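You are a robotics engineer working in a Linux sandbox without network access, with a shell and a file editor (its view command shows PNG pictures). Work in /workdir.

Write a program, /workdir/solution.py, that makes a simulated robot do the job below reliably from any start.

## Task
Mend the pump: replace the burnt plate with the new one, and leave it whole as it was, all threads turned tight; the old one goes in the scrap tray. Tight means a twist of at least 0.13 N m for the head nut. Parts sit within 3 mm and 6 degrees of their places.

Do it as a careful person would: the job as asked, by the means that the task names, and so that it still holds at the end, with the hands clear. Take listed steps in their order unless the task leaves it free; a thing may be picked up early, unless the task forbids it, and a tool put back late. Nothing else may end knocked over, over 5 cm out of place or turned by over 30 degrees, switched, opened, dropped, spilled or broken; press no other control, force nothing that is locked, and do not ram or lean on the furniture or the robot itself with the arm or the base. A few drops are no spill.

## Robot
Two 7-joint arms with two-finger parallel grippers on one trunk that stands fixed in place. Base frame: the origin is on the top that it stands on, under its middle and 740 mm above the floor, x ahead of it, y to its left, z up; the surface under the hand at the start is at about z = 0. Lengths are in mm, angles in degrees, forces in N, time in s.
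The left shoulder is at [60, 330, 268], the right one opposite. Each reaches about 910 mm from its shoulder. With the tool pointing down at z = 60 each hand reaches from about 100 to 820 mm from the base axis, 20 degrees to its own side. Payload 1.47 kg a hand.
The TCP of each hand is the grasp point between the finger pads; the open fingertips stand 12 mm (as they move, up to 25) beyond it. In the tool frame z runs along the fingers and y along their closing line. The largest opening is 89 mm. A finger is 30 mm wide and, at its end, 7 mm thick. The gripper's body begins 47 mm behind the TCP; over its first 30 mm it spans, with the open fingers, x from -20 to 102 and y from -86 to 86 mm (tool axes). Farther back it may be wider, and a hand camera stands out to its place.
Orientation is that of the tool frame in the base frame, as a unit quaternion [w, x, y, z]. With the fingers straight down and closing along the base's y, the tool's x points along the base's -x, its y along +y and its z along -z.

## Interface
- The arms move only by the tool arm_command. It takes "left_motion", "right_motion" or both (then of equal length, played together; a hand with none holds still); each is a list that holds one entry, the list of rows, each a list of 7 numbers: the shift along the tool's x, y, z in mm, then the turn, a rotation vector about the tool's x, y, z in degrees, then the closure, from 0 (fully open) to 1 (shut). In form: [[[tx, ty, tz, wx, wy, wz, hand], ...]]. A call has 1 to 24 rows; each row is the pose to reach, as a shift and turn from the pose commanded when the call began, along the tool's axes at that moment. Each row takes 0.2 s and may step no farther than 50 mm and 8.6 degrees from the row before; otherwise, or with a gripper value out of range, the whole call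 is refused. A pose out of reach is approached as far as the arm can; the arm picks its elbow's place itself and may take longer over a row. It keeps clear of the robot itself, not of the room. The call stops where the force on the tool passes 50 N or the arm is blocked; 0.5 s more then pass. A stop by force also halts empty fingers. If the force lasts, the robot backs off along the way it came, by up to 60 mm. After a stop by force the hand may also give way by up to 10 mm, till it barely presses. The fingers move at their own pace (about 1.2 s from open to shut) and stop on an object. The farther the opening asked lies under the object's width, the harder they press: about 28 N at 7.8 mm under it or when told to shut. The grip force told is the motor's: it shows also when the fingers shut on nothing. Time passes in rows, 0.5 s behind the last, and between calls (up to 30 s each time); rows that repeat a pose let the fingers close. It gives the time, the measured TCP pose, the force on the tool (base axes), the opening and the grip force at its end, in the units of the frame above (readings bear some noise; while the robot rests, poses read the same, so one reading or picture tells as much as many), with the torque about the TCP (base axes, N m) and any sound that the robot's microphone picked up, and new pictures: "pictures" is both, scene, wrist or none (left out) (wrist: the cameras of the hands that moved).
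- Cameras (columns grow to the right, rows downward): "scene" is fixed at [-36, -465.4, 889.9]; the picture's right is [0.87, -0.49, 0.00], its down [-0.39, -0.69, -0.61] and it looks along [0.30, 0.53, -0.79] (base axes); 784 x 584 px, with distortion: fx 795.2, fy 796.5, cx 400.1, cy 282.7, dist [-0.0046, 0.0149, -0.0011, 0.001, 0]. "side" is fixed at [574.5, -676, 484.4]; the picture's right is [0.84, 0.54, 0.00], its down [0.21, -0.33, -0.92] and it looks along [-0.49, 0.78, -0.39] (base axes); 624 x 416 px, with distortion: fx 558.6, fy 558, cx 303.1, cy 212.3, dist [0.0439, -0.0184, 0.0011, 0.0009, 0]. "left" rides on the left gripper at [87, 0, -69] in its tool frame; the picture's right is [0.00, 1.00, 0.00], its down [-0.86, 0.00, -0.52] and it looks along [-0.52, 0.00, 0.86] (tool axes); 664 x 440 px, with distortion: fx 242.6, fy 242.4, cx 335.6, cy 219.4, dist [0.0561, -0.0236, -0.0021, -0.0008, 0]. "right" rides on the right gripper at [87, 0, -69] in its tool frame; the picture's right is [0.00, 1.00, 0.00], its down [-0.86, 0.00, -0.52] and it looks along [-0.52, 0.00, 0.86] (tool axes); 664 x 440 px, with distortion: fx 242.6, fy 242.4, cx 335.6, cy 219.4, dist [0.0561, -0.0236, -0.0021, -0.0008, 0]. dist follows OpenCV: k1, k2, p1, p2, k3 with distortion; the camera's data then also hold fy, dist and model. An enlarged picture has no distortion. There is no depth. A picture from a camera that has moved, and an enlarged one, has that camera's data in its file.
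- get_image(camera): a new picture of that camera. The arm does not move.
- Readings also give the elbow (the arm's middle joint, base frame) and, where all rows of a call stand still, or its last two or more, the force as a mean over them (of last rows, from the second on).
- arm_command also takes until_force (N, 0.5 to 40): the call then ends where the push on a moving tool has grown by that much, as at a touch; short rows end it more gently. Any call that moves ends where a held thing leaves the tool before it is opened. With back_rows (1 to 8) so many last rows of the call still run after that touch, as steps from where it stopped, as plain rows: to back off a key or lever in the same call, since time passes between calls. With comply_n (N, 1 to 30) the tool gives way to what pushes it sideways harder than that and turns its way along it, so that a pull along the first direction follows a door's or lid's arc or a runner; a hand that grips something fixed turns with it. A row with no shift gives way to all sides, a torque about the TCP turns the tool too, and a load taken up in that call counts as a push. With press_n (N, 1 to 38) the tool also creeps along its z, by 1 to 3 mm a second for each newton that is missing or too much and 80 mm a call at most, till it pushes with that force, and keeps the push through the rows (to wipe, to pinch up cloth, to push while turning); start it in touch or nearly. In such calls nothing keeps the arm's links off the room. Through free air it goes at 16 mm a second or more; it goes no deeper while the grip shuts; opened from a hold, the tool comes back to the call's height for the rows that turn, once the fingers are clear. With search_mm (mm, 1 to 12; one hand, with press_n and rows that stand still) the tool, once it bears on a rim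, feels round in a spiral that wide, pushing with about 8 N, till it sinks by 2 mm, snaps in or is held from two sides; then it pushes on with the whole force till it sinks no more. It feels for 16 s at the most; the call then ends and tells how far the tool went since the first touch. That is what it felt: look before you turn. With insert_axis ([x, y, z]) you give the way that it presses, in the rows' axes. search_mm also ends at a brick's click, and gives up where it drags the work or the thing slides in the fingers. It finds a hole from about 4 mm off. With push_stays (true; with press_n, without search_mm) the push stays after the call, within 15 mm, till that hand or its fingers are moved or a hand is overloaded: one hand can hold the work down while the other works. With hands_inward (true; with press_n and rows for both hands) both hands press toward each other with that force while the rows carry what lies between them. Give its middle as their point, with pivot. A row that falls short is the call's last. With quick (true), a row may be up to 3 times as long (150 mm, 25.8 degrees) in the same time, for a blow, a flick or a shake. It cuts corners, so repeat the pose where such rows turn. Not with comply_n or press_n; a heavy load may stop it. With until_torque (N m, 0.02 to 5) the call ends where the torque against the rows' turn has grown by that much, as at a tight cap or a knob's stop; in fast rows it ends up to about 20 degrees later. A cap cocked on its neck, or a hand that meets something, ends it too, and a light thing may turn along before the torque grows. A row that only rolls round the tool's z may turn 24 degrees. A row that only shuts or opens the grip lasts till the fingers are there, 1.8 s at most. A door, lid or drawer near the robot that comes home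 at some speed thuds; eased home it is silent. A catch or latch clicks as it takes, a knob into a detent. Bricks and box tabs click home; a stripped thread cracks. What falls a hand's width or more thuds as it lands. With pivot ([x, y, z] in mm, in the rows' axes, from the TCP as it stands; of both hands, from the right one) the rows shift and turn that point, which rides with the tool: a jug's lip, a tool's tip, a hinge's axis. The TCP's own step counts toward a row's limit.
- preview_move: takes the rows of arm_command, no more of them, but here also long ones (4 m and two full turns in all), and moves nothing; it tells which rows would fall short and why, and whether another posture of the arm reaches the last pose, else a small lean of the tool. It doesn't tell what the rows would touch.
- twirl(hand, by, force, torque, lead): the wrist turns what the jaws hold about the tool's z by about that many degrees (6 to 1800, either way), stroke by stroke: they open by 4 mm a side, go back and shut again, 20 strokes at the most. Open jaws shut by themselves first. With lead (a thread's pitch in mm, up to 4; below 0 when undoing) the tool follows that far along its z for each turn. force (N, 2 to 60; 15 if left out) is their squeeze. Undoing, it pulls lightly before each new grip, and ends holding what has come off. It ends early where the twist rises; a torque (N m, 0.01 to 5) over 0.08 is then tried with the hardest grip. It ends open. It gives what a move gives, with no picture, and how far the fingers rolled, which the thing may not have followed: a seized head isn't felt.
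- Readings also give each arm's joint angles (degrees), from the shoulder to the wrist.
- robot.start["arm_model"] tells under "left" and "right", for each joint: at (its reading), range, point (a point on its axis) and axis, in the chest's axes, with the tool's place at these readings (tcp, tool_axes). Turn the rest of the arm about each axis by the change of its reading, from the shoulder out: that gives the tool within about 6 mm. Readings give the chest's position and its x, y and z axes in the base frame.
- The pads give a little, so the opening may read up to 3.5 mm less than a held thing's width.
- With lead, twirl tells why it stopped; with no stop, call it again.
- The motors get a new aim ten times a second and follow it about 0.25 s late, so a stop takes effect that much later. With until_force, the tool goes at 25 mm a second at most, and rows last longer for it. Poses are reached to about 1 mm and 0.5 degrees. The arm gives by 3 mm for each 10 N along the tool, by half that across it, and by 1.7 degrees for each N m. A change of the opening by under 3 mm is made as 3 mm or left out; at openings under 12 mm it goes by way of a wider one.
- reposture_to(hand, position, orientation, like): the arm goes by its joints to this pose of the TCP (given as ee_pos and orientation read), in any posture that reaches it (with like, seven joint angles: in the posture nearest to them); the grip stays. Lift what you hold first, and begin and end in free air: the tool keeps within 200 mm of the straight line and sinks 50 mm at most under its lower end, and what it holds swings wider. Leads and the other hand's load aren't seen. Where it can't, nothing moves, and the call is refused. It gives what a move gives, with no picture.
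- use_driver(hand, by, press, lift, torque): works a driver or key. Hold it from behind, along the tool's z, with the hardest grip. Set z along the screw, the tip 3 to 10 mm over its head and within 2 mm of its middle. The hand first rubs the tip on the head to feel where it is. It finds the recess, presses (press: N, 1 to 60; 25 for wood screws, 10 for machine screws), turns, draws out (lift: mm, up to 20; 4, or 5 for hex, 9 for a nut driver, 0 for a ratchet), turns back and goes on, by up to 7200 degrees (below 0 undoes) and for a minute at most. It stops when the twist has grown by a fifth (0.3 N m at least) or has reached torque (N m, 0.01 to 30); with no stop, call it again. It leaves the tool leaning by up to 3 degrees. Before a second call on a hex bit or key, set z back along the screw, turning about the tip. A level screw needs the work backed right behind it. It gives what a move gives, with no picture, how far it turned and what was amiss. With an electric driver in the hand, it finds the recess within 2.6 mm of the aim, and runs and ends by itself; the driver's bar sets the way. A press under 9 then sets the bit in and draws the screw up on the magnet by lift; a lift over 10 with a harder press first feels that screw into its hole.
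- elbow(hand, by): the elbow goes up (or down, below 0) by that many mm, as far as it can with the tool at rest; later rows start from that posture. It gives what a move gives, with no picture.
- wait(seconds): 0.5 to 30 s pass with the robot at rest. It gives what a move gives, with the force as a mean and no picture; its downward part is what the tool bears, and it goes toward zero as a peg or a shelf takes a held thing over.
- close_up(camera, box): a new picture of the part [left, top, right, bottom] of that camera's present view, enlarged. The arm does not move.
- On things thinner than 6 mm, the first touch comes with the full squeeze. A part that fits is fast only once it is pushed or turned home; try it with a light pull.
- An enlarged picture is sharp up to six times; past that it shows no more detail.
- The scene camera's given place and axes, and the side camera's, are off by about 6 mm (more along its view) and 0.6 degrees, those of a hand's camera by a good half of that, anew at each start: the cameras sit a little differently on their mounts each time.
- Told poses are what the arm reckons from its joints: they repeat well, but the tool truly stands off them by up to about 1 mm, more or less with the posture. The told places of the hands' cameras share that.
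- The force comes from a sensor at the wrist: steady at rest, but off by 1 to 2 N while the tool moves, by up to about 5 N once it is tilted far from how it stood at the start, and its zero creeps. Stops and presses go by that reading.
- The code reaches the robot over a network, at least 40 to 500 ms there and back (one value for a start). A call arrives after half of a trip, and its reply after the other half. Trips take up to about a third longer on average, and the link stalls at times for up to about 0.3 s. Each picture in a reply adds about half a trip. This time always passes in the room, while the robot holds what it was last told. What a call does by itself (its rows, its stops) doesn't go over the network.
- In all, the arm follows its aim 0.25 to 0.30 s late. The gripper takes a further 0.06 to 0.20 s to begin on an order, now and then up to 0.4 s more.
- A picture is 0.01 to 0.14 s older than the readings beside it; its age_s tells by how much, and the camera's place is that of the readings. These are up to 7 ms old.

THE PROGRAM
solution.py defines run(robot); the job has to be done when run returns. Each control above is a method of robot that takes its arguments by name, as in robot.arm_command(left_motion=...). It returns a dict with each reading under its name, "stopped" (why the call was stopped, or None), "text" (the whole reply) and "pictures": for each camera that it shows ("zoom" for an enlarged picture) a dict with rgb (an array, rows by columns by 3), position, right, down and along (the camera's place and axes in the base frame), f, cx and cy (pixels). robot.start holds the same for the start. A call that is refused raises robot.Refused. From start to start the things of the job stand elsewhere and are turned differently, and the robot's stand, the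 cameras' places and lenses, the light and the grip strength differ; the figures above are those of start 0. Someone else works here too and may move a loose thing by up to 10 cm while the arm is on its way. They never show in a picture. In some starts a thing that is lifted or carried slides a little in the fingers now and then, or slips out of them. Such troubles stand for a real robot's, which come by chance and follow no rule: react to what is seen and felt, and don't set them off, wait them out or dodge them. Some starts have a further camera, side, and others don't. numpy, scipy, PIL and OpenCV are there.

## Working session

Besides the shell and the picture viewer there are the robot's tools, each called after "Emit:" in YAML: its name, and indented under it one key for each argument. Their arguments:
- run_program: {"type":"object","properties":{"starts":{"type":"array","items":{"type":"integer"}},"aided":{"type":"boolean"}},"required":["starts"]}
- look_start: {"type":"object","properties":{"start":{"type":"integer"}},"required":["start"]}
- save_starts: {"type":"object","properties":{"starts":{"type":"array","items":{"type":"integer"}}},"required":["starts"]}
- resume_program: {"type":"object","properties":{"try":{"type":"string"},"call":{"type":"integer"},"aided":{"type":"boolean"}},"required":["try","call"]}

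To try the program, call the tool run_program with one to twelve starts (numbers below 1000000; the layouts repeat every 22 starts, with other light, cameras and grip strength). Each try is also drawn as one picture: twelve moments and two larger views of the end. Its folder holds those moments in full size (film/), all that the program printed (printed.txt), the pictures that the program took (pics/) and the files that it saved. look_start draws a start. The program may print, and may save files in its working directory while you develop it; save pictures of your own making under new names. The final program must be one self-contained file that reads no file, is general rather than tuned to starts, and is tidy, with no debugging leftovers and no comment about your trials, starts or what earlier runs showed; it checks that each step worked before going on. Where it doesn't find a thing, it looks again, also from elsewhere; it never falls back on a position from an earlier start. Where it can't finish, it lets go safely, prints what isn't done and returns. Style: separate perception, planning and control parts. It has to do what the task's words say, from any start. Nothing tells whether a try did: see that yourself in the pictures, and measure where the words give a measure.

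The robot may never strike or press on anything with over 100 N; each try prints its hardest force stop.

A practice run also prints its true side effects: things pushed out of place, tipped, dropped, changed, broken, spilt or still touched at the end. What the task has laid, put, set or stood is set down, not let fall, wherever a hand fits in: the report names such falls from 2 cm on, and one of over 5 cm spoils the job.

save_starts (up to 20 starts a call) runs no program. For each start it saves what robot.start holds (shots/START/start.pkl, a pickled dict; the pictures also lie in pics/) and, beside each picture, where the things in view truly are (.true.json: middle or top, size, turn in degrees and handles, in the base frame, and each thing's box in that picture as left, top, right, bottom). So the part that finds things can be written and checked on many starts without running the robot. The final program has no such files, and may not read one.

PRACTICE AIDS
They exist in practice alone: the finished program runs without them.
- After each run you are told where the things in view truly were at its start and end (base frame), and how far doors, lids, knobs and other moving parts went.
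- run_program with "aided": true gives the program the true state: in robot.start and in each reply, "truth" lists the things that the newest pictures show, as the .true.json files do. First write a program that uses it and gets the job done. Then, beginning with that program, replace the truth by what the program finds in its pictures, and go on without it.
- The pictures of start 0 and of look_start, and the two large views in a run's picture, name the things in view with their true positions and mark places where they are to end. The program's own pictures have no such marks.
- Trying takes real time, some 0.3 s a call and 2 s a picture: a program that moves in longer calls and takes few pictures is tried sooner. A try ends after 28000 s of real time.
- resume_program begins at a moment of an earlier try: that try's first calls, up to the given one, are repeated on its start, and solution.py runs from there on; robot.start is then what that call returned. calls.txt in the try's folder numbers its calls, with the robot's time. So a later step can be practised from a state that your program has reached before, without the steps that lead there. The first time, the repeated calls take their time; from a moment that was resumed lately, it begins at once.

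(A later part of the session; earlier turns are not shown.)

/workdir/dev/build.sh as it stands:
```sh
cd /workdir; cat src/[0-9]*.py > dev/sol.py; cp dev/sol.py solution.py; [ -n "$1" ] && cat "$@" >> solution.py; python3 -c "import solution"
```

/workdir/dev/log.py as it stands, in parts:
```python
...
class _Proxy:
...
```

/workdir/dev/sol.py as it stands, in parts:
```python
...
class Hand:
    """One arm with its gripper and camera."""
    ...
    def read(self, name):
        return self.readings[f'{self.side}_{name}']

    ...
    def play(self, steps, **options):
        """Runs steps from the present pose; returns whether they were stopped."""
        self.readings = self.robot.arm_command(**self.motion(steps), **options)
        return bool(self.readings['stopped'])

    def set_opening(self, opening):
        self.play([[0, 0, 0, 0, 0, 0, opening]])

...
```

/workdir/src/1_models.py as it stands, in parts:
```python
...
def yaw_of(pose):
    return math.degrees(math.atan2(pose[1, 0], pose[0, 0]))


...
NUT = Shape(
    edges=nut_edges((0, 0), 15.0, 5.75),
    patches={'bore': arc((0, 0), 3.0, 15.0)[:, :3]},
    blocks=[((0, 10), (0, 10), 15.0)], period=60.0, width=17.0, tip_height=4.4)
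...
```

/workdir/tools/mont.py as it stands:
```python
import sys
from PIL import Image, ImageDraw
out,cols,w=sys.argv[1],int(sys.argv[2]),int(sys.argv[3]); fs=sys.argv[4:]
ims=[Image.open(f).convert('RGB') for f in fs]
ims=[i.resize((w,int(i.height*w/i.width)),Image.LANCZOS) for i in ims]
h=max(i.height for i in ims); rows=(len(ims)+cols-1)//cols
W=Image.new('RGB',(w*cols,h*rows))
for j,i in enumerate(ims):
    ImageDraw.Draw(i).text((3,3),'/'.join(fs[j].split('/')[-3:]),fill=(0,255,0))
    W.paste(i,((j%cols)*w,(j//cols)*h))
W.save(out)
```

View /tmp/a.png

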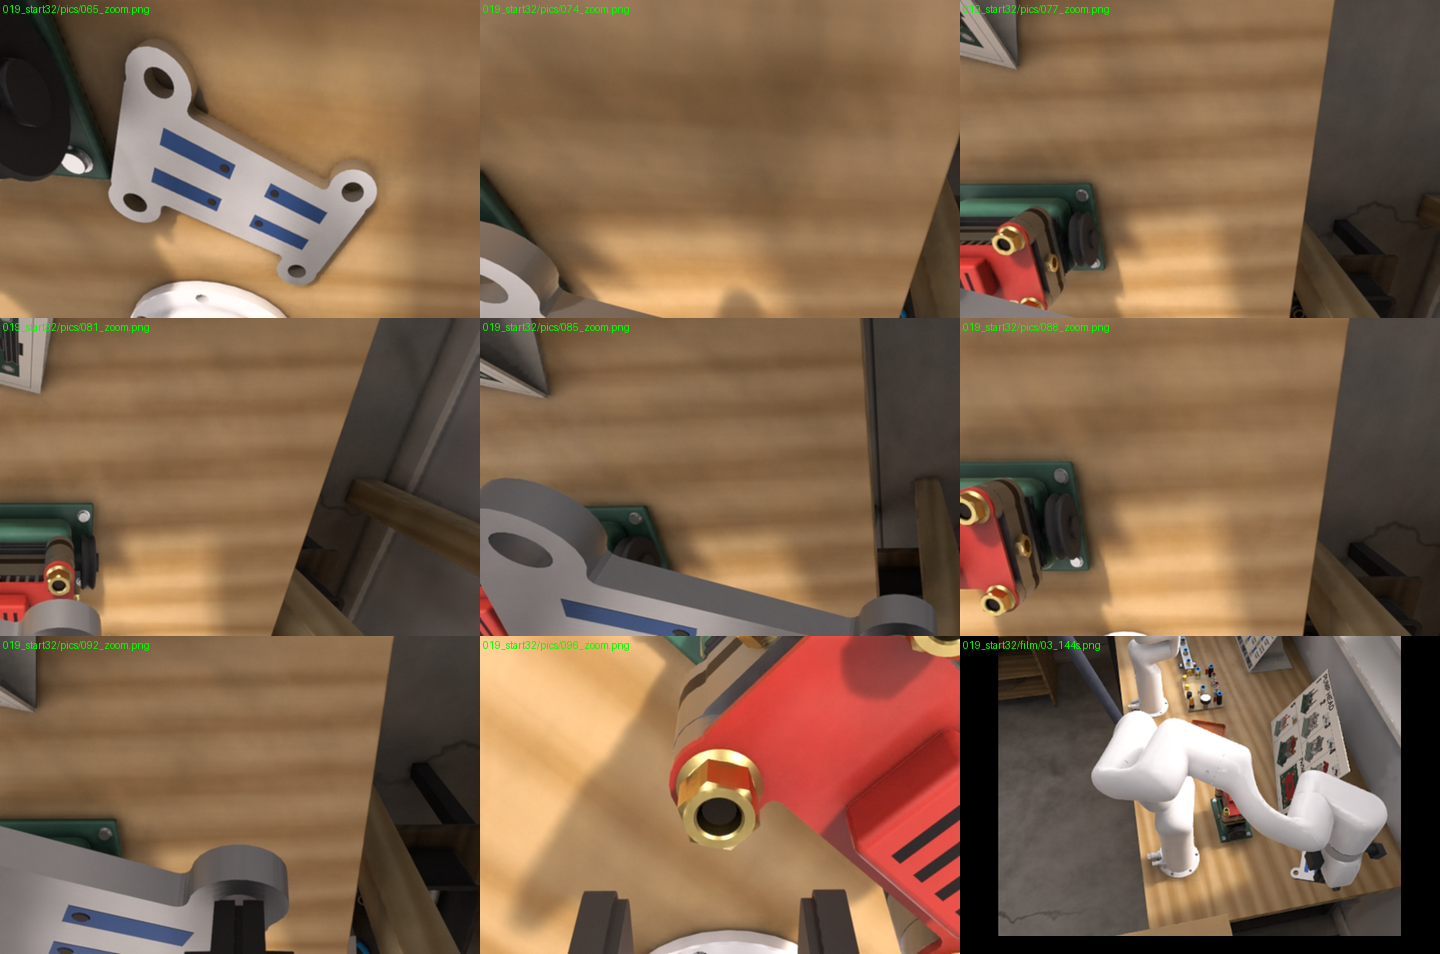

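```bash
cd /workdir; cat runs/019_start26/printed.txt | cut -c1-150; python3 dev/v.py 019_start26 s | cut -c1-170 | head -70
```

```text
While bringing the second nut aside: the second nut has slipped out.
While bringing the second nut aside: the second nut has slipped out.
While bringing the second nut aside: the second nut has slipped out.
While bringing the second nut aside: the second nut has slipped out.
While bringing the second nut aside: the second nut has slipped out.
While bringing the second nut aside: the second nut has slipped out.
While bringing the new plate to its seat: the arm cannot reach there.
While bringing the cylinder head to its seat: the jaws did not close on it.
The cylinder head is not where it was; looking for it.
The first nut is tight at 0.21 N m.
The second nut is tight at 0.21 N m.
While bringing the third nut to its seat: the arm was stopped on its way.
While bringing the third nut to its seat: no hand can get at it.
While bringing the third nut to its seat: no hand can get at it.
While bringing the third nut to its seat: no hand can get at it.
While bringing the third nut to its seat: no hand can get at it.
While bringing the third nut to its seat: no hand can get at it.
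While bringing the third nut to its seat: no hand can get at it.
While bringing the third nut to its seat: no hand can get at it.
While bringing the third nut to its seat: no hand can get at it.
While bringing the third nut to its seat: no hand can get at it.
While bringing the third nut to its seat: no hand can get at it.
While bringing the third nut to its seat: no hand can get at it.
Not done. Gave up while bringing the third nut to its seat: it did not work after several tries.
171 377 5 [-0.1 0 -47.6 0 0 0 0.9] {uf: 18.0} p [232.9,-517.9,205.8] hd 73.1 F [-0.4,0.2,0.1] Tz 0.0 w 8.8 ez 507 ['STOP 4: the held thing left the tool']
172 >> recover second nut
218 218 arm r t465 10 [0 0 -1. 0 0 120 0.9] p [233.4,-517.7,174.2] hd 73.3 F [-0.4,0.4,1.3] Tz 0.01 w 8.8 ez 516 ['STOP 10: the held thing left the tool']
222 >> recover second nut
273 3 arm r t570 10 [0 0 -1. 0 0 120 0.9] p [233.7,-518.2,174.4] hd -106.8 F [-0.4,-0.1,1.0] Tz 0.02 w 8.8 ez 500 ['STOP 3: the held thing left the tool']
277 >> recover second nut
328 28 arm r t668 10 [0 0 -1. 0 0 120 0.9] p [233.9,-517.5,174.5] hd -116.6 F [-0.9,0.0,1.0] Tz 0.03 w 8.8 ez 514 ['STOP 3: the held thing left the tool']
332 >> recover second nut
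379 379 arm r t762 10 [0 0 -1. 0 0 120 0.9] p [234.7,-518.8,174.3] hd -16.7 F [-0.5,0.0,0.6] Tz 0.02 w 8.8 ez 520 ['STOP 7: the held thing left the tool']
383 >> recover second nut
429 429 arm r t851 10 [0 0 -1. 0 0 120 0.9] p [233.9,-518.5,174.1] hd 19.0 F [-0.1,0.3,0.9] Tz 0.03 w 8.8 ez 517 ['STOP 8: the held thing left the tool']
433 >> recover second nut
711 >> find_again cylinder head
958  7 [-35.5 -38.8 -0.3 0.4 0.1 -32.7 0.9] p [282.9,-414.5,218.2] hd 60.7 F [-0.8,-0.9,0.6] Tz 0.02 w 7.2 ez 500 ['STOP 1: the held thing left the tool']
958 !! SETBACK in screw_on the arm was stopped on its way
958 >> recover third nut
958 >> find_again third nut
```

```bash
cd /workdir; python3 dev/v.py 019_start26 160 226 210
```

```text
160 arm r t356 1 [0 0 1.5 0 0 0 0.9] p [233.3,-517.1,161.8] hd 72.8 F [-0.5,0.5,0.2] Tz 0.03 w 16.8 ez 516 
161 arm r t359 11 [0 0 0 0 0 -120.1 0.7] p [232.4,-516.8,161.2] hd -167.3 F [-0.3,0.1,0.3] Tz 0.02 w 28.3 ez 499 
162 arm r t361 2 [-0.6 -0.6 -0.5 0.2 0 0 0.9] p [233.4,-517.3,162.0] hd -166.9 F [-0.3,0.0,0.2] Tz -0.01 w 16.8 ez 500 
163 arm r t363 10 [0 0 -1. 0 0 120 0.9] p [233.1,-517.5,163.0] hd 73.3 F [0.4,0.5,0.6] Tz -0.01 w 16.8 ez 516 
164 arm r t364 2 [0 0 -1.5 0 0 0 0.9] p [233.1,-517.5,163.0] hd 73.2 F [0.6,-0.7,-2.4] Tz 0.03 w 16.8 ez 516 
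165 arm r t365 1 [0 0 1.5 0 0 0 0.9] p [233.1,-517.5,163.0] hd 73.2 F [-0.5,0.5,0.4] Tz 0.03 w 16.8 ez 516 
166 arm r t369 12 [0 0 0 0 0 -119.5 0.7] p [233.4,-517.0,162.8] hd -167.5 F [-0.3,0.3,0.0] Tz 0.01 w 28.3 ez 499 
167 arm r t370 2 [0.4 -0.2 0.1 0 -0.1 -0.2 0.9] p [233.4,-517.1,162.8] hd -167.0 F [-0.3,-0.2,0.3] Tz 0.01 w 16.8 ez 499 
168 arm r t373 10 [0 0 -1. 0 0 120 0.9] p [233.1,-517.4,163.9] hd 72.9 F [-0.3,0.5,0.5] Tz 0.01 w 16.8 ez 515 
169 arm r t374 2 [0 0 -1.5 0 0 0 0.9] p [233.1,-517.4,165.6] hd 72.6 F [-0.3,0.1,-0.1] Tz 0.01 w 16.8 ez 514 
170 arm r t376 4 [0 0 -5.3 0 0 -0.3 0.9] {uf: 4.0} p [233.0,-517.0,171.1] hd 73.1 F [-0.1,0.1,-0.1] Tz 0.01 w 16.8 ez 512 
171 arm r t377 5 [-0.1 0 -47.6 0 0 0 0.9] {uf: 18.0} p [232.9,-517.9,205.8] hd 73.1 F [-0.4,0.2,0.1] Tz 0.0 w 8.8 ez 507 ['STOP 4: the held thing left the tool']
!! SETBACK in carry the second nut has slipped out
>> recover second nut
173 arm r t384 20 [0.2 0.2 -14.4 0.2 0.1 120.4 0.] p [232.8,-517.5,219.9] hd -47.2 F [-0.2,0.2,0.4] Tz 0.01 w 88.8 ez 507 
 # 175 rest NUT exp [232.87 -517.56 134.5 89.58 0.] diff [-0.35 -0.48 0.8 -0.01 -0.02 -0.] [0.57] 
>> unscrew second nut
176 arm r t388 3 [0.2 -0.2 0.5 0 0.1 0.2 0.7] p [232.7,-517.4,219.7] hd -47.6 F [-0.3,0.2,0.3] Tz 0.01 w 27.9 ez 511 
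 # 178 rest NUT exp [232.87 -517.56 134.5 89.58 0.] diff [-0.14 -0.66 0.64 0 0.02 -0.] [0.57] 
179 arm r t391 5 [0 0 0 0 0 119.7 0.7] p [233.0,-517.4,219.4] hd -167.4 F [-0.5,0.0,-0.1] Tz 0.01 w 27.9 ez 478 
180 arm r t392 2 [-0.2 0.1 30.2 -0.2 0 -0.1 0.7] p [233.0,-517.3,189.4] hd -167.1 F [0.0,0.1,0.5] Tz 0.02 w 27.9 ez 483 
181 arm r t394 3 [-0.3 -0.1 25.2 -0.1 -0.1 0.1 0.7] {uf: 8.0} p [233.7,-517.4,164.1] hd -167.1 F [-0.2,0.2,0.2] Tz 0.01 w 27.9 ez 489 
182 arm r t395 1 [0 0 0 0 0 0 0.9] p [233.6,-517.1,164.0] hd -167.1 F [-0.4,2.0,0.3] Tz 0.01 w 17.2 ez 489 
183 arm r t398 10 [0 0 -1. 0 0 120 0.9] p [233.4,-517.0,164.6] hd 73.1 F [-0.8,3.3,0.2] Tz 0.01 w 17.2 ez 519 
184 arm r t399 2 [0 0 -1.5 0 0 0 0.9] p [233.4,-517.0,164.6] hd 72.9 F [-0.7,2.7,-2.5] Tz 0.02 w 17.2 ez 519 
185 arm r t400 1 [0 0 1.5 0 0 0 0.9] p [233.5,-517.0,164.6] hd 72.8 F [-1.4,3.5,0.2] Tz 0.0 w 17.2 ez 519 
186 arm r t403 11 [0 0 0 0 0 -120 0.7] p [233.7,-517.2,165.2] hd -167.6 F [-0.3,0.0,0.2] Tz 0.01 w 28.3 ez 487 
187 arm r t405 2 [0.5 -0.1 0 0.1 0.4 -0.3 0.9] p [233.0,-517.2,165.5] hd -166.9 F [-0.1,1.6,0.5] Tz 0.01 w 17.2 ez 487 
188 arm r t407 10 [0 0 -1. 0 0 120 0.9] p [233.3,-516.9,166.0] hd 73.3 F [0.2,1.7,0.3] Tz 0.0 w 17.2 ez 519 
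189 arm r t408 2 [0 0 -1.5 0 0 0 0.9] p [233.3,-517.0,166.0] hd 73.2 F [-0.7,2.8,-3.9] Tz -0.01 w 17.2 ez 519 
190 arm r t409 1 [0 0 1.5 0 0 0 0.9] p [233.3,-516.9,166.0] hd 73.2 F [-1.0,1.8,0.4] Tz 0.0 w 17.2 ez 519 
191 arm r t413 12 [0 0 0 0 0 -119.7 0.7] p [233.6,-517.2,166.1] hd -167.1 F [-0.2,0.0,0.2] Tz 0.01 w 28.3 ez 487 
192 arm r t414 2 [0.4 -0.1 -0.1 0.1 0.1 0.1 0.9] p [232.6,-517.3,166.2] hd -167.3 F [-0.6,2.1,0.1] Tz 0.03 w 16.8 ez 487 
193 arm r t417 10 [0 0 -1. 0 0 120 0.9] p [233.1,-517.8,166.9] hd 72.8 F [0.4,0.8,0.1] Tz -0.01 w 17.2 ez 518 
194 arm r t418 2 [0 0 -1.5 0 0 0 0.9] p [233.2,-517.8,166.9] hd 72.6 F [1.2,-1.1,-5.0] Tz -0.01 w 17.2 ez 518 
195 arm r t419 1 [0 0 1.5 0 0 0 0.9] p [233.2,-517.8,166.9] hd 72.6 F [-0.7,0.8,0.1] Tz -0.01 w 17.2 ez 518 
196 arm r t422 11 [0 0 0 0 0 -120.1 0.7] p [233.2,-517.6,166.9] hd -167.4 F [-0.3,0.2,0.2] Tz 0.01 w 28.3 ez 487 
197 arm r t424 2 [-0.1 0.2 -0.3 0 0 -0.1 0.9] p [233.2,-517.2,167.9] hd -167.3 F [-0.5,1.8,0.4] Tz 0.01 w 17.2 ez 487 
198 arm r t426 10 [0 0 -1. 0 0 120 0.9] p [233.0,-517.5,168.3] hd 73.0 F [0.6,0.7,0.4] Tz -0.02 w 17.2 ez 518 
199 arm r t427 2 [0 0 -1.5 0 0 0 0.9] p [233.0,-517.5,168.3] hd 72.8 F [1.3,-1.2,-5.0] Tz -0.01 w 17.2 ez 518 
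200 arm r t428 1 [0 0 1.5 0 0 0 0.9] p [233.1,-517.5,168.3] hd 72.8 F [-0.4,0.7,0.1] Tz -0.01 w 17.2 ez 518 
201 arm r t432 12 [0 0 0 0 0 -120 0.7] p [233.3,-517.2,168.5] hd -167.4 F [-0.5,0.1,0.1] Tz 0.01 w 28.3 ez 486 
202 arm r t433 2 [0.1 -0.2 0.3 0 -0.1 -0.1 0.9] p [232.3,-517.7,168.4] hd -167.1 F [-0.2,1.2,0.5] Tz 0.01 w 17.2 ez 486 
203 arm r t436 10 [0 0 -1. 0 0 120 0.9] p [233.1,-517.6,168.9] hd 73.0 F [0.5,1.3,0.8] Tz -0.01 w 17.2 ez 518 
204 arm r t437 2 [0 0 -1.5 0 0 0 0.9] p [233.1,-517.6,168.9] hd 73.0 F [0.4,-0.4,-2.3] Tz -0.01 w 17.2 ez 518 
205 arm r t438 1 [0 0 1.5 0 0 0 0.9] p [233.1,-517.6,168.9] hd 73.0 F [-0.6,0.5,0.6] Tz -0.01 w 17.2 ez 518 
206 arm r t441 12 [0 0 0 0 0 -119.7 0.7] p [233.1,-517.2,169.2] hd -167.6 F [0.0,0.4,0.4] Tz 0.01 w 28.3 ez 486 
207 arm r t442 2 [-0.1 -0.2 0 0 0 -0.3 0.9] p [233.1,-517.4,168.4] hd -167.0 F [-0.5,2.7,0.3] Tz 0.01 w 16.8 ez 487 
208 arm r t445 10 [0 0 -1. 0 0 120 0.9] p [233.1,-517.6,169.9] hd 73.5 F [0.4,1.8,0.3] Tz -0.02 w 17.2 ez 517 
209 arm r t446 2 [0 0 -1.5 0 0 0 0.9] p [233.1,-517.6,169.9] hd 73.2 F [0.6,-0.9,-5.1] Tz -0.01 w 17.2 ez 518 
210 arm r t447 1 [0 0 1.5 0 0 0 0.9] p [233.1,-517.6,169.9] hd 73.2 F [-1.1,1.0,0.3] Tz -0.01 w 17.2 ez 518 
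211 arm r t450 12 [0 0 0 0 0 -119.5 0.7] p [233.3,-517.9,170.0] hd -167.6 F [-0.4,0.3,0.3] Tz 0.01 w 28.3 ez 486 
212 arm r t452 2 [0 0.5 -0.2 0 0 -0.3 0.9] p [233.1,-517.4,170.8] hd -166.9 F [-0.7,0.4,0.3] Tz 0.01 w 17.2 ez 486 
213 arm r t455 10 [0 0 -1. 0 0 120 0.9] p [233.2,-517.6,171.1] hd 73.2 F [0.1,0.5,0.7] Tz -0.02 w 17.2 ez 517 
214 arm r t456 2 [0 0 -1.5 0 0 0 0.9] p [233.2,-517.6,171.1] hd 72.8 F [1.3,-1.2,-4.8] Tz -0.02 w 17.2 ez 517 
215 arm r t456 1 [0 0 1.5 0 0 0 0.9] p [233.2,-517.6,171.1] hd 72.8 F [-0.8,1.0,0.3] Tz -0.01 w 17.2 ez 517 
216 arm r t460 12 [0 0 0 0 0 -120 0.7] p [233.2,-517.5,171.5] hd -167.3 F [-0.6,0.5,0.4] Tz 0.01 w 28.3 ez 485 
217 arm r t462 2 [-0.1 0.1 0.3 -0.2 -0.1 0 0.9] p [233.0,-517.4,171.2] hd -167.3 F [-0.3,0.9,0.3] Tz 0.01 w 17.2 ez 487 
218 arm r t465 10 [0 0 -1. 0 0 120 0.9] p [233.4,-517.7,174.2] hd 73.3 F [-0.4,0.4,1.3] Tz 0.01 w 8.8 ez 516 ['STOP 10: the held thing left the tool']
219 arm r t466 2 [0 0 -1.5 0 0 0 0.9] p [233.5,-517.6,175.4] hd 73.2 F [-0.4,0.0,0.4] Tz 0.02 w 8.8 ez 516 
220 arm r t467 4 [-0.1 0 -5.8 0.2 0 -0.2 0.9] {uf: 4.0} p [233.6,-517.8,181.7] hd 73.2 F [-0.2,0.2,0.1] Tz 0.01 w 8.8 ez 515 
221 arm r t470 5 [0.1 0.2 -45.5 0 0 0 0.9] {uf: 18.0} p [233.6,-518.3,227.4] hd 73.2 F [-0.4,0.1,0.4] Tz 0.01 w 8.8 ez 508 
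!! SETBACK in carry the second nut has slipped out
>> recover second nut
223 arm r t476 20 [0.1 -0.5 6.7 0 -0.3 120.5 0.] p [233.4,-517.4,220.2] hd -47.2 F [-0.3,0.4,0.3] Tz 0.01 w 88.8 ez 509 
 # 225 rest NUT exp [232.87 -517.56 134.5 89.58 0.] diff [-0.25 -0.67 0.51 -0.02 0.03 -0.] [0.58] 
>> unscrew second nut
226 arm r t478 3 [-0.2 0.4 0.7 0.2 0.1 0.2 0.7] p [233.0,-517.5,219.8] hd -47.4 F [-0.6,0.3,0.2] Tz 0.01 w 28.3 ez 509 
```

```bash
cd /workdir; python3 dev/v.py 019_start26 226 240 170;echo ...; python3 dev/v.py 019_start26 268 280 170 | grep -v "arm r t... 1 "; echo ...; python3 dev/v.py 019_start26 430 470 170
```

```text
226 arm r t478 3 [-0.2 0.4 0.7 0.2 0.1 0.2 0.7] p [233.0,-517.5,219.8] hd -47.4 F [-0.6,0.3,0.2] Tz 0.01 w 28.3 ez 509 
 # 228 rest NUT exp [232.87 -517.56 134.5 89.58 0.] diff [-0.32 -0.56 0.51 -0.04 0.02 -0.] [0.58] 
229 arm r t481 5 [0 0 0 0 0 119.9 0.7] p [233.0,-517.3,219.3] hd -167.5 F [-0.1,0.3,0.2] Tz 0.01 w 28.3 ez 467 
230 arm r t482 2 [-0.2 -0.4 30.1 0 -0.1 -0.2 0.7] p [233.2,-517.8,189.5] hd -167.4 F [-0.5,0.1,0.4] Tz 0.02 w 28.3 ez 471 
231 arm r t484 3 [-0.1 0.1 25.3 0.1 -0.1 -0.1 0.7] {uf: 8.0} p [232.9,-517.7,163.8] hd -167.3 F [-0.3,0.1,0.3] Tz 0.01 w 28.3 ez 474 
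232 arm r t486 1 [0 0 0 0 0 0 0.9] p [232.6,-517.4,164.8] hd -166.8 F [-0.7,1.7,0.6] Tz 0.01 w 16.8 ez 474 
233 arm r t489 10 [0 0 -1. 0 0 120 0.9] p [232.9,-517.9,165.0] hd 72.9 F [0.4,-0.8,0.2] Tz 0.02 w 17.2 ez 521 
234 arm r t490 2 [0 0 -1.5 0 0 0 0.9] p [232.8,-517.9,165.0] hd 72.8 F [2.2,-2.5,-4.7] Tz -0.02 w 17.2 ez 521 
235 arm r t491 1 [0 0 1.5 0 0 0 0.9] p [232.9,-517.9,165.0] hd 72.8 F [0.2,-0.2,-0.3] Tz -0.01 w 17.2 ez 521 
236 arm r t495 12 [0 0 0 0 0 -119.9 0.7] p [232.7,-518.1,165.1] hd -167.3 F [-0.3,0.2,0.3] Tz 0.0 w 28.3 ez 473 
237 arm r t496 2 [-0.6 0.3 -0.1 -0.2 0 0 0.9] p [233.2,-517.5,164.8] hd -167.4 F [-1.1,1.9,0.4] Tz 0.01 w 17.2 ez 474 
238 arm r t499 10 [0 0 -1. 0 0 120 0.9] p [233.2,-517.4,166.3] hd 72.8 F [-0.2,0.4,0.5] Tz -0.01 w 17.2 ez 522 
239 arm r t500 2 [0 0 -1.5 0 0 0 0.9] p [233.2,-517.3,166.3] hd 72.6 F [1.1,-1.4,-4.8] Tz -0.01 w 17.2 ez 522 
240 arm r t501 1 [0 0 1.5 0 0 0 0.9] p [233.2,-517.3,166.3] hd 72.6 F [-0.9,0.9,0.5] Tz -0.01 w 17.2 ez 522 
...
268 arm r t561 10 [0 0 -1. 0 0 120 0.9] p [232.8,-518.3,171.3] hd 73.0 F [-1.9,0.9,0.4] Tz 0.01 w 17.2 ez 521 
269 arm r t562 2 [0 0 -1.5 0 0 0 0.9] p [232.9,-518.3,171.4] hd 72.8 F [-2.8,-2.2,-2.4] Tz 0.0 w 17.2 ez 521 
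271 arm r t566 12 [0 0 0 0 0 -119.7 0.7] p [233.3,-517.7,171.9] hd -167.9 F [-0.4,0.1,0.1] Tz 0.02 w 28.3 ez 470 
272 arm r t568 2 [0.1 0.1 -0.3 -0.2 0 -0.6 0.9] p [233.2,-517.4,171.9] hd -166.7 F [-1.5,2.6,1.4] Tz 0.01 w 17.2 ez 472 
273 arm r t570 10 [0 0 -1. 0 0 120 0.9] p [233.7,-518.2,174.4] hd -106.8 F [-0.4,-0.1,1.0] Tz 0.02 w 8.8 ez 500 ['STOP 3: the held thing left the tool']
274 arm r t571 2 [0 0 -1.5 0 0 0 0.9] p [233.7,-518.2,175.3] hd -106.8 F [-0.1,0.2,0.1] Tz 0.02 w 8.8 ez 500 
275 arm r t572 5 [0 0 -6.1 0 0 0 0.9] {uf: 4.0} p [233.7,-517.9,181.9] hd -106.8 F [-0.2,0.1,0.1] Tz 0.01 w 8.8 ez 498 
276 arm r t575 5 [-0.3 -0.1 -45.6 0 0 0 0.9] {uf: 18.0} p [233.6,-517.8,227.9] hd -107.0 F [-0.3,0.2,0.0] Tz 0.01 w 8.8 ez 493 
!! SETBACK in carry the second nut has slipped out
>> recover second nut
278 arm r t579 11 [0 0.8 7.4 -0.3 0.3 -59.7 0.] p [233.2,-516.8,219.8] hd -47.2 F [-0.2,0.0,0.2] Tz 0.02 w 88.8 ez 513 
 # 280 rest NUT exp [232.87 -517.56 134.5 89.58 0.] diff [-0.19 -0.74 0.57 0.01 0.01 -0.] [0.58] 
>> unscrew second nut
...
430 arm r t852 2 [0 0 -1.5 0 0 0 0.9] p [233.7,-518.6,175.2] hd 18.8 F [-0.2,0.4,0.1] Tz 0.03 w 8.8 ez 516 
431 arm r t854 4 [0.2 0 -5.9 0 0 -0.2 0.9] {uf: 4.0} p [234.3,-519.0,181.4] hd 18.8 F [-0.3,0.2,0.0] Tz 0.03 w 8.8 ez 515 
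432 arm r t856 5 [0 0.1 -45.6 0 0 0 0.9] {uf: 18.0} p [234.2,-518.3,227.6] hd 18.8 F [-0.3,0.2,0.1] Tz 0.02 w 8.8 ez 508 
!! SETBACK in carry the second nut has slipped out
>> recover second nut
434 arm r t860 12 [-0.8 -1.1 7.4 0.1 0 66. 0.] p [233.0,-517.9,220.1] hd -47.0 F [-0.3,0.2,0.1] Tz 0.03 w 88.4 ez 513 
 # 436 rest NUT exp [232.87 -517.56 134.5 89.58 0.] diff [-0.38 -0.89 0.69 -0.01 -0.01 -0.] [0.58] 
>> unscrew second nut
437 arm r t863 3 [-0.2 -0.1 0.8 0.1 0 0.4 0.7] p [232.9,-517.8,218.9] hd -47.4 F [-0.3,0.1,0.2] Tz 0.03 w 28.3 ez 514 
 # 439 rest NUT exp [232.87 -517.56 134.5 89.58 0.] diff [-0.17 -0.75 0.79 0.02 0.01 -0.] [0.57] 
440 arm r t865 5 [0 0 0 0 0 120 0.7] p [232.8,-517.7,218.9] hd -167.6 F [0.1,0.3,0.1] Tz 0.02 w 28.3 ez 494 
441 arm r t866 1 [-0.5 0.2 29.7 0 0 -0.4 0.7] p [233.3,-517.4,189.3] hd -167.3 F [-0.3,0.2,-0.1] Tz 0.03 w 28.3 ez 499 
442 arm r t868 3 [0 0 25.1 0.1 0 0 0.7] {uf: 8.0} p [233.6,-516.7,164.4] hd -167.3 F [-0.1,0.1,0.2] Tz 0.03 w 28.3 ez 504 
443 arm r t869 1 [0 0 0 0 0 0 0.9] p [233.7,-517.1,164.6] hd -167.0 F [0.4,-1.5,0.1] Tz 0.04 w 17.2 ez 504 
444 arm r t872 10 [0 0 -1. 0 0 120 0.9] p [233.3,-516.7,164.8] hd 73.1 F [-1.4,3.6,1.5] Tz 0.0 w 17.2 ez 513 
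445 arm r t873 2 [0 0 -1.5 0 0 0 0.9] p [233.3,-516.7,164.8] hd 72.9 F [-1.1,2.7,-4.3] Tz 0.01 w 17.2 ez 513 
446 arm r t874 1 [0 0 1.5 0 0 0 0.9] p [233.3,-516.7,164.8] hd 72.8 F [-1.4,1.7,0.2] Tz 0.0 w 17.2 ez 513 
447 arm r t877 11 [0 0 0 0 0 -120.1 0.7] p [233.3,-516.6,165.1] hd -166.9 F [0.1,0.4,0.0] Tz 0.04 w 28.3 ez 503 
448 arm r t879 2 [0.2 -0.7 -0.1 -0.1 0 0.3 0.9] p [233.9,-517.1,165.5] hd -167.4 F [-0.7,2.7,0.4] Tz 0.04 w 17.2 ez 504 
449 arm r t881 10 [0 0 -1. 0 0 120 0.9] p [232.8,-517.8,165.8] hd 73.0 F [-3.4,-0.5,0.2] Tz 0.01 w 17.2 ez 512 
450 arm r t882 2 [0 0 -1.5 0 0 0 0.9] p [232.8,-517.8,165.8] hd 72.9 F [0.8,-1.1,-5.5] Tz 0.01 w 17.2 ez 511 
451 arm r t883 1 [0 0 1.5 0 0 0 0.9] p [232.8,-517.8,165.8] hd 72.8 F [-3.5,-1.6,0.1] Tz 0.01 w 17.2 ez 512 
452 arm r t887 12 [0 0 0 0 0 -119.9 0.7] p [232.9,-517.8,166.3] hd -167.8 F [-0.5,0.4,0.2] Tz 0.03 w 28.3 ez 505 
453 arm r t888 2 [-0.4 0.4 0.1 0.1 0 -0.6 0.9] p [234.2,-517.0,166.4] hd -166.8 F [-0.3,2.7,1.1] Tz 0.03 w 17.2 ez 505 
454 arm r t891 10 [0 0 -1. 0 0 120 0.9] p [233.4,-517.0,166.7] hd 73.5 F [-1.6,2.7,1.2] Tz 0.0 w 17.2 ez 510 
455 arm r t892 2 [0 0 -1.5 0 0 0 0.9] p [233.4,-517.6,168.5] hd 73.4 F [-1.6,3.2,-0.6] Tz 0.03 w 17.2 ez 511 
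456 arm r t894 4 [0.6 -0.2 -5.2 0 0 -0.1 0.9] {uf: 4.0} p [233.3,-516.9,173.3] hd 73.3 F [-0.4,0.3,-0.1] Tz 0.03 w 17.2 ez 509 
457 arm r t896 5 [0.1 0 -48.9 0 0 0 0.9] {uf: 18.0} p [233.8,-516.2,222.5] hd 73.3 F [-0.2,0.4,-0.1] Tz 0.03 w 17.2 ez 502 
 # 459 held NUT exp [233.51 -516.52 192.7 73.33 0.16] diff [0.14 -0.15 -1.78 -0.21 0.05 0.] [0.89,0.89,0.9] 
>> set_down second nut
461 arm r t902 17 [208.1 12.3 136.5 0.1 0 43.3 0.9] p [305.3,-320.4,86.4] hd 30.1 F [0.0,0.1,0.2] Tz 0.02 w 17.2 ez 536 
 # 463 held NUT exp [305.72 -320.83 54.92 30.13 0.31] diff [0.49 -0.04 -0.01 -0.08 -0.19 0.] [0.96,0.96,0.96] 
465 arm r t904 1 [-0.5 -0.5 0 0.3 -0.4 0.1 0.9] p [304.5,-320.6,86.6] hd 30.1 F [-0.7,0.6,0.0] Tz 0.03 w 17.2 ez 542 
466 arm r t907 5 [0.4 0.4 48.1 -0.1 0.1 0.1 0.9] {uf: 8.0} p [304.6,-320.4,38.5] hd 29.5 F [-0.2,0.2,0.1] Tz 0.03 w 17.2 ez 561 
467 arm r t909 10 [0.1 0.3 14. -0.1 0.1 -0.5 0.9] {uf: 4.0} p [305.2,-320.5,32.6] hd 29.8 F [-0.3,0.4,0.4] Tz 0.03 w 17.2 ez 563 ["STOP 6: touch's line,as far along as th
468 arm r t910 1 [0 0 0 0 0 0 0.7] p [305.2,-320.5,32.5] hd 29.8 F [-0.2,0.4,0.2] Tz 0.04 w 28.3 ez 563 
469 arm r t911 2 [-1. -0.7 -54.1 0 0.1 -0.3 0.7] p [304.3,-320.7,87.4] hd 30.3 F [-0.2,0.0,0.3] Tz 0.02 w 28.3 ez 541 
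 # 470 rest NUT exp [305.21 -320.32 0 30 0.] diff [-0.68 -0.07 0.63 0.01 0.04 -0.] [0.82] 
>> unscrew third nut
```

```bash
cd /workdir; ls runs/019_start26/*.png | tr '\n' ' '; python3 tools/mont.py /tmp/a.png 4 400 $(ls runs/019_start26/v*_rest.png | sort -V | head -12)
```

```text
runs/019_start26/film.png runs/019_start26/v133_rest.png runs/019_start26/v175_rest.png runs/019_start26/v178_rest.png runs/019_start26/v225_rest.png runs/019_start26/v228_rest.png runs/019_start26/v280_rest.png runs/019_start26/v283_rest.png runs/019_start26/v335_rest.png runs/019_start26/v338_rest.png runs/019_start26/v386_rest.png runs/019_start26/v389_rest.png runs/019_start26/v436_rest.png runs/019_start26/v439_rest.png runs/019_start26/v473_rest.png runs/019_start26/v47_rest.png runs/019_start26/v534_rest.png runs/019_start26/v591_rest.png runs/019_start26/v628_held.png runs/019_start26/v651_held.png runs/019_start26/v712_rest.png runs/019_start26/v786_held.png runs/019_start26/v797_rest.png runs/019_start26/v801_rest.png runs/019_start26/v962_rest.png 
```

View /tmp/a.png

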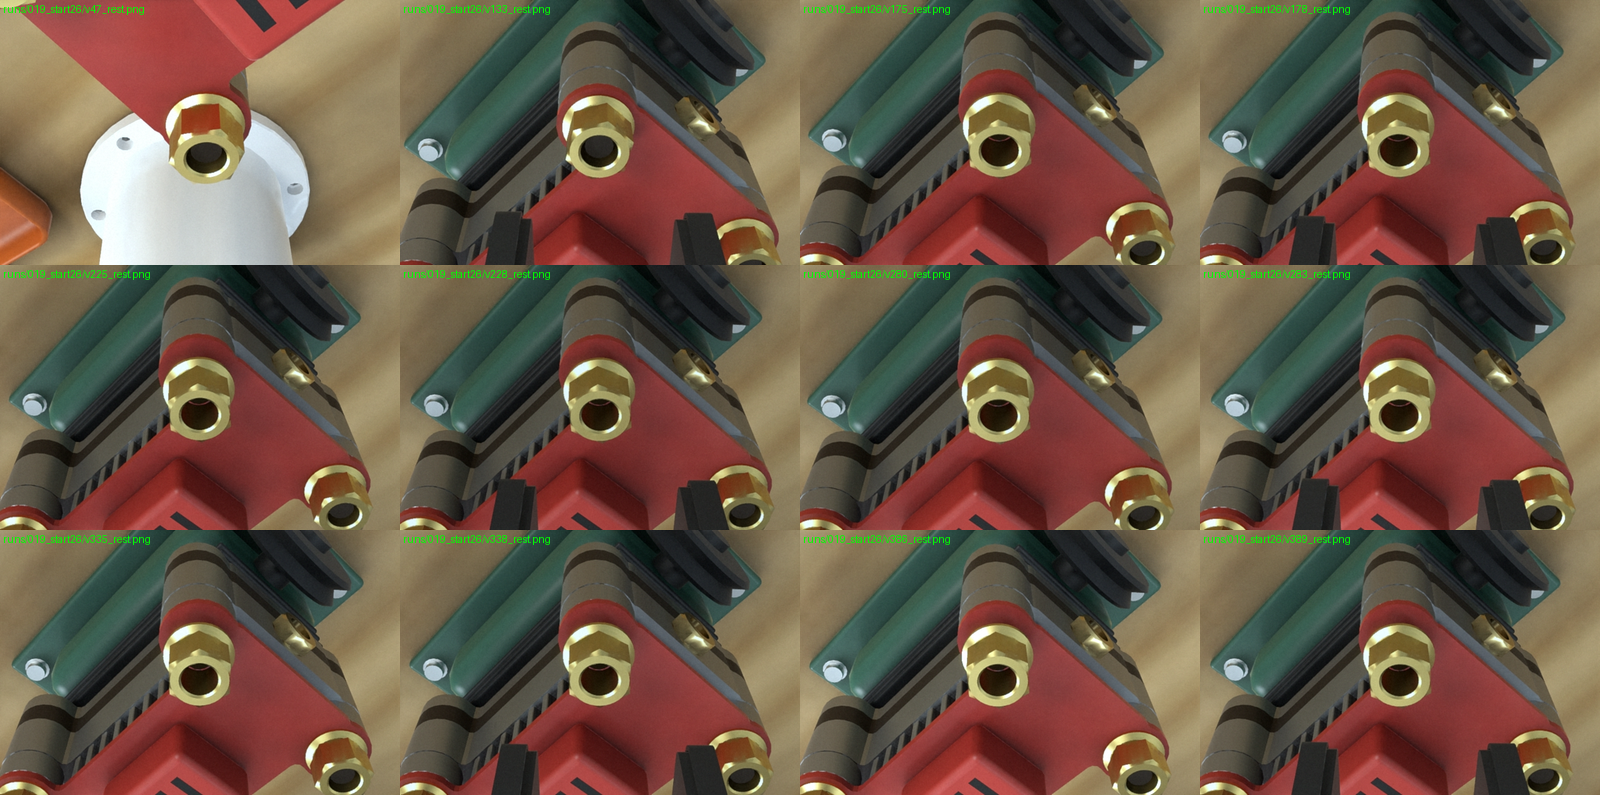

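```bash
cd /workdir; cat dev/e12.py | head -40; cat > dev/e20.py <<'E'

def run(robot):
    global _LOG
    _LOG = open('log.txt', 'w')
    r = _Proxy(robot); h = Hand(r, 'right'); h.opening = NUT.opening
    def truth(tag):
        t = robot.get_image(camera='right').get('truth') or []
        c = [x for x in t if x['name'] == 'head nut']
        c = sorted(c, key=lambda x: np.linalg.norm(np.array(x.get('centre', x.get('top')))[:2] - (233, -517)))[:1]
        print(tag, h.read('ee_pos'), h.read('force'), h.read('torque'), h.read('width'), [{k: v for k, v in x.items() if k in ('centre', 'top', 'yaw', 'tilt')} for x in c])
    truth('start')
    h.set_opening(8.0); truth('grip')
    for k in range(3):
        h.play([[0, 0, -1.5, 0, 0, 0]] * 2); truth('pull')
        if h.read('force')[2] > -1: break
    for k in range(6):
        h.play([[0, 0, 0, 0, 0, -20], [0, 0, 0, 0, 0, -40], [0, 0, 0, 0, 0, -40]]); truth('turn')
E
sh dev/build.sh dev/log.py dev/e20.py
```

```text
def run(robot):
    global _LOG
    _LOG=open('log.txt','w'); robot=_Proxy(robot)
    h=Hand(robot,'right'); h.opening=28
    def show(t): print(t,h.read('ee_pos'),round(h.twist),h.read('elbow'),h.read('joint angles'))
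    show('start')
    h.readings=robot.elbow(hand='right',by=300); show('up'); print(h.readings['text'][:300])
    h.follow([twisted('right',(200,-450,230),0)]); show('out'); h.readings=robot.elbow(hand='right',by=300); show('up')
    h.follow([twisted('right',(260,-450,260),0)]); show('out'); h.readings=robot.elbow(hand='right',by=300); show('up')
    h.follow([twisted('right',(360,-450,330),0)]); show('out'); h.readings=robot.elbow(hand='right',by=300); show('up')
    h.follow([twisted('right',(167,-423,210),0)]); show('in'); h.readings=robot.elbow(hand='right',by=300); show('up')
```

Emit:
resume_program:
  try: "019_start26"
  call: 181
  aided: true

```text
start 26: the program ran to its end; ended at 408 s after 23 calls; force stops 0; side effects: cp nut3 is still touched; picture: runs/020_start26/film.png
truly, at the start (base frame, mm): new plate middle [173.0, -682.0, 5.0], turned -101.0 degrees; finned cylinder head middle [200.0, -470.0, 106.0], turned -90.0 degrees; red air shroud middle [200.0, -470.0, 133.0], turned -90.0 degrees; head nut middle [167.0, -423.0, 133.0], turned -90.0 degrees; head nut middle [233.0, -423.0, 133.0], turned -90.0 degrees; head nut middle [167.0, -517.0, 133.0], turned -90.0 degrees; head nut middle [233.0, -517.0, 133.0], turned -90.0 degrees; burnt plate middle [200.0, -470.0, 85.0], turned -90.0 degrees; scrap top [169.0, -179.0, 4.0], turned -93.0 degrees; red-handled valve middle [265.0, 39.0, 38.0], turned -90.0 degrees; push-in coupler middle [272.0, 93.0, 40.0], turned -90.0 degrees; push-in coupler middle [272.0, 147.0, 40.0], turned -90.0 degrees; push-in gauge middle [217.0, 39.0, 32.0], turned -90.0 degrees; white flow valve middle [211.0, 93.0, 35.0], turned -90.0 degrees; red-handled valve middle [265.0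, 201.0, 38.0], turned -90.0 degrees; bronze silencer middle [162.0, 39.0, 36.0], turned -90.0 degrees
truly, at the end (base frame, mm): new plate middle [173.0, -682.0, 5.0], turned -101.0 degrees; finned cylinder head middle [200.0, -470.0, 106.0], turned -90.0 degrees; red air shroud middle [200.0, -470.0, 133.0], turned -90.0 degrees; head nut middle [320.0, -604.0, 8.0], turned -150.0 degrees; head nut middle [233.0, -423.0, 133.0], turned -90.0 degrees; head nut middle [167.0, -517.0, 133.0], turned -90.0 degrees; head nut middle [233.0, -517.0, 142.0], turned -40.0 degrees; burnt plate middle [200.0, -470.0, 85.0], turned -90.0 degrees; scrap top [169.0, -179.0, 4.0], turned -93.0 degrees; pump leaflet middle [523.0, -457.0, 133.0], turned -93.0 degrees; scrap tray middle [169.0, -179.0, 11.0], turned -93.0 degrees
start [233.6, -517.5, 164.4] [-0.2, 0.2, 0.2] [-0.06, -0.04, 0.01] 27.9 [{'centre': [233.0, -517.0, 142.0], 'yaw': -74.0, 'tilt': 0}]
grip [233.5, -517.2, 164.2] [-0.2, 1.7, 0.5] [0.01, -0.03, 0.01] 17.2 [{'centre': [233.0, -517.0, 141.0], 'yaw': -77.0, 'tilt': 0}]
pull [233.5, -517.2, 164.2] [1.3, -1.0, -5.1] [-0.04, -0.04, 0.01] 17.2 [{'centre': [233.0, -517.0, 142.0], 'yaw': -77.0, 'tilt': 0}]
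pull [233.5, -517.1, 164.2] [1.8, -1.7, -8.1] [-0.07, -0.05, 0.01] 17.2 [{'centre': [233.0, -517.0, 142.0], 'yaw': -77.0, 'tilt': 0}]
pull [233.4, -517.1, 164.2] [3.5, -3.6, -12.7] [-0.12, -0.1, 0.04] 17.2 [{'centre': [233.0, -517.0, 142.0], 'yaw': -78.0, 'tilt': 0}]
turn [233.5, -516.8, 168.6] [-2.1, 3.1, 1.5] [0.04, -0.02, -0.11] 17.2 [{'centre': [233.0, -517.0, 142.0], 'yaw': -40.0, 'tilt': 0}]
turn [233.3, -517.9, 168.5] [-2.8, 0.6, 0.9] [0.01, 0.03, -0.02] 19.2 [{'centre': [233.0, -517.0, 142.0], 'yaw': -40.0, 'tilt': 0}]
turn [233.8, -518.1, 168.6] [-3.1, -0.6, 0.7] [-0.06, 0.06, -0.2] 19.2 [{'centre': [233.0, -517.0, 142.0], 'yaw': -40.0, 'tilt': 0}]
turn [233.7, -517.7, 168.8] [-0.3, 0.4, 0.3] [-0.02, -0.05, -0.23] 17.2 [{'centre': [233.0, -517.0, 142.0], 'yaw': -40.0, 'tilt': 0}]
turn [233.5, -517.4, 168.7] [-0.5, 0.4, 0.3] [-0.01, -0.02, 0.04] 19.2 [{'centre': [233.0, -517.0, 142.0], 'yaw': -40.0, 'tilt': 0}]
turn [233.3, -517.4, 168.6] [-3.8, -1.2, 0.6] [-0.03, 0.01, -0.18] 19.6 [{'centre': [233.0, -517.0, 142.0], 'yaw': -40.0, 'tilt': 0}]
```

```bash
cd /workdir; cat > dev/e20.py <<'E'

def run(robot):
    global _LOG
    _LOG = open('log.txt', 'w')
    r = _Proxy(robot); h = Hand(r, 'right'); h.opening = NUT.opening
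    def truth(tag):
        t = robot.get_image(camera='right').get('truth') or []
        c = [x for x in t if x['name'] == 'head nut']
        c = sorted(c, key=lambda x: np.linalg.norm(np.array(x.get('centre', x.get('top')))[:2] - (233, -517)))[:1]
        print(tag, h.read('ee_pos'), round(yaw_of(h.pose)), h.read('force'), h.read('torque')[2], h.read('width'), [[v for k, v in x.items() if k in ('centre', 'top', 'yaw', 'tilt')] for x in c])
    truth('start')
    h.set_opening(8.0); truth('grip')
    for k in range(8):
        h.play([[0, 0, 0, 0, 0, -8], [0, 0, 0, 0, 0, -15], [0, 0, 0, 0, 0, -15]]); truth('ccw')
    for k in range(4):
        h.play([[0, 0, 0, 0, 0, 15], [0, 0, 0.1, 0, 0, 30], [0, 0, 0.1, 0, 0, 30]]); truth('cw')
    for k in range(6):
        h.play([[0, 0, 0, 0, 0, -15], [0, 0, -0.1, 0, 0, -30], [0, 0, -0.1, 0, 0, -30]]); truth('ccw')
    h.play([[0, 0, -1.5, 0, 0, 0]] * 2); truth('pull')
E
sh dev/build.sh dev/log.py dev/e20.py
```

```text
(no output)
```

Emit:
resume_program:
  try: "019_start26"
  call: 181
  aided: true

```text
start 26: the program ran to its end; ended at 422 s after 43 calls; force stops 0; side effects: cp nut3 is still touched; picture: runs/021_start26/film.png
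truly, at the start (base frame, mm): new plate middle [173.0, -682.0, 5.0], turned -101.0 degrees; finned cylinder head middle [200.0, -470.0, 106.0], turned -90.0 degrees; red air shroud middle [200.0, -470.0, 133.0], turned -90.0 degrees; head nut middle [167.0, -423.0, 133.0], turned -90.0 degrees; head nut middle [233.0, -423.0, 133.0], turned -90.0 degrees; head nut middle [167.0, -517.0, 133.0], turned -90.0 degrees; head nut middle [233.0, -517.0, 133.0], turned -90.0 degrees; burnt plate middle [200.0, -470.0, 85.0], turned -90.0 degrees; scrap top [169.0, -179.0, 4.0], turned -93.0 degrees; red-handled valve middle [265.0, 39.0, 38.0], turned -90.0 degrees; push-in coupler middle [272.0, 93.0, 40.0], turned -90.0 degrees; push-in coupler middle [272.0, 147.0, 40.0], turned -90.0 degrees; push-in gauge middle [217.0, 39.0, 32.0], turned -90.0 degrees; white flow valve middle [211.0, 93.0, 35.0], turned -90.0 degrees; red-handled valve middle [265.0, 201.0, 38.0], turned -90.0 degrees; bronze silencer middle [162.0, 39.0, 36.0], turned -90.0 degrees
truly, at the end (base frame, mm): new plate middle [173.0, -682.0, 5.0], turned -101.0 degrees; finned cylinder head middle [200.0, -470.0, 106.0], turned -90.0 degrees; red air shroud middle [200.0, -470.0, 133.0], turned -90.0 degrees; head nut middle [320.0, -604.0, 8.0], turned -150.0 degrees; head nut middle [233.0, -423.0, 133.0], turned -90.0 degrees; head nut middle [167.0, -517.0, 133.0], turned -90.0 degrees; head nut middle [233.0, -517.0, 143.0], turned 42.0 degrees; burnt plate middle [200.0, -470.0, 85.0], turned -90.0 degrees; scrap top [169.0, -179.0, 4.0], turned -93.0 degrees; pump leaflet middle [523.0, -457.0, 133.0], turned -93.0 degrees; scrap tray middle [169.0, -179.0, 11.0], turned -93.0 degrees
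start [233.6, -517.5, 164.4] -167 [-0.2, 0.2, 0.2] 0.01 27.9 [[[233.0, -517.0, 142.0], -74.0, 0]]
grip [233.5, -517.2, 164.2] -167 [-0.1, 1.8, 0.6] 0.01 17.2 [[[233.0, -517.0, 141.0], -77.0, 0]]
ccw [233.4, -517.1, 164.2] -153 [0.0, 0.6, 0.3] -0.26 18.5 [[[233.0, -517.0, 142.0], -73.0, 0]]
ccw [233.4, -517.0, 164.1] -138 [0.2, 0.6, 0.5] -0.12 19.6 [[[233.0, -517.0, 142.0], -73.0, 0]]
ccw [233.5, -516.7, 164.0] -122 [-1.8, 3.5, 1.4] 0.01 19.2 [[[233.0, -517.0, 142.0], -73.0, 0]]
ccw [233.2, -517.4, 163.9] -107 [-3.4, -0.9, 0.7] -0.01 17.2 [[[233.0, -517.0, 141.0], -79.0, 0]]
ccw [233.5, -517.5, 163.9] -92 [-0.6, 0.0, 0.2] 0.01 17.2 [[[233.0, -517.0, 142.0], -63.0, 0]]
ccw [233.6, -517.5, 163.9] -77 [-0.3, 0.0, 0.5] 0.01 17.2 [[[233.0, -517.0, 142.0], -49.0, 0]]
ccw [233.5, -517.3, 163.9] -62 [-0.7, 0.1, 0.3] 0.01 17.2 [[[233.0, -517.0, 142.0], -34.0, 0]]
ccw [233.6, -517.5, 163.9] -47 [-0.2, 0.1, 0.4] 0.01 17.2 [[[233.0, -517.0, 142.0], -19.0, 0]]
cw [233.2, -517.4, 163.9] -77 [-1.7, -0.3, 0.6] -0.01 17.2 [[[233.0, -517.0, 141.0], -48.0, 0]]
cw [233.1, -517.4, 163.7] -107 [-4.5, -2.1, 0.6] 0.03 17.2 [[[233.0, -517.0, 141.0], -78.0, 0]]
cw [233.1, -517.3, 163.6] -137 [-3.9, -2.0, 0.8] 0.02 17.2 [[[233.0, -517.0, 141.0], -108.0, 0]]
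cw [233.1, -517.3, 163.5] -167 [-3.9, -1.3, 1.0] 0.03 17.2 [[[233.0, -517.0, 141.0], -138.0, 0]]
ccw [233.1, -517.3, 163.6] -138 [-3.6, -2.2, 1.0] 0.0 16.8 [[[233.0, -517.0, 141.0], -108.0, 0]]
ccw [233.2, -517.3, 163.8] -107 [-3.1, -1.8, 0.8] 0.0 16.8 [[[233.0, -517.0, 141.0], -77.0, 0]]
ccw [233.2, -517.3, 163.9] -77 [-4.1, -2.0, 0.7] -0.01 16.8 [[[233.0, -517.0, 141.0], -48.0, 0]]
ccw [233.3, -517.4, 164.0] -47 [-1.0, -0.3, 0.4] 0.02 16.8 [[[233.0, -517.0, 142.0], -17.0, 1]]
ccw [233.4, -517.3, 164.0] -17 [-0.3, 0.2, 0.6] 0.01 16.8 [[[233.0, -517.0, 142.0], 13.0, 1]]
ccw [233.4, -517.4, 164.0] 13 [-0.1, 0.1, 0.1] 0.01 16.8 [[[233.0, -517.0, 142.0], 42.0, 1]]
pull [233.3, -517.8, 165.6] 13 [-1.0, 1.2, -0.2] 0.02 16.8 [[[233.0, -517.0, 143.0], 42.0, 1]]
```

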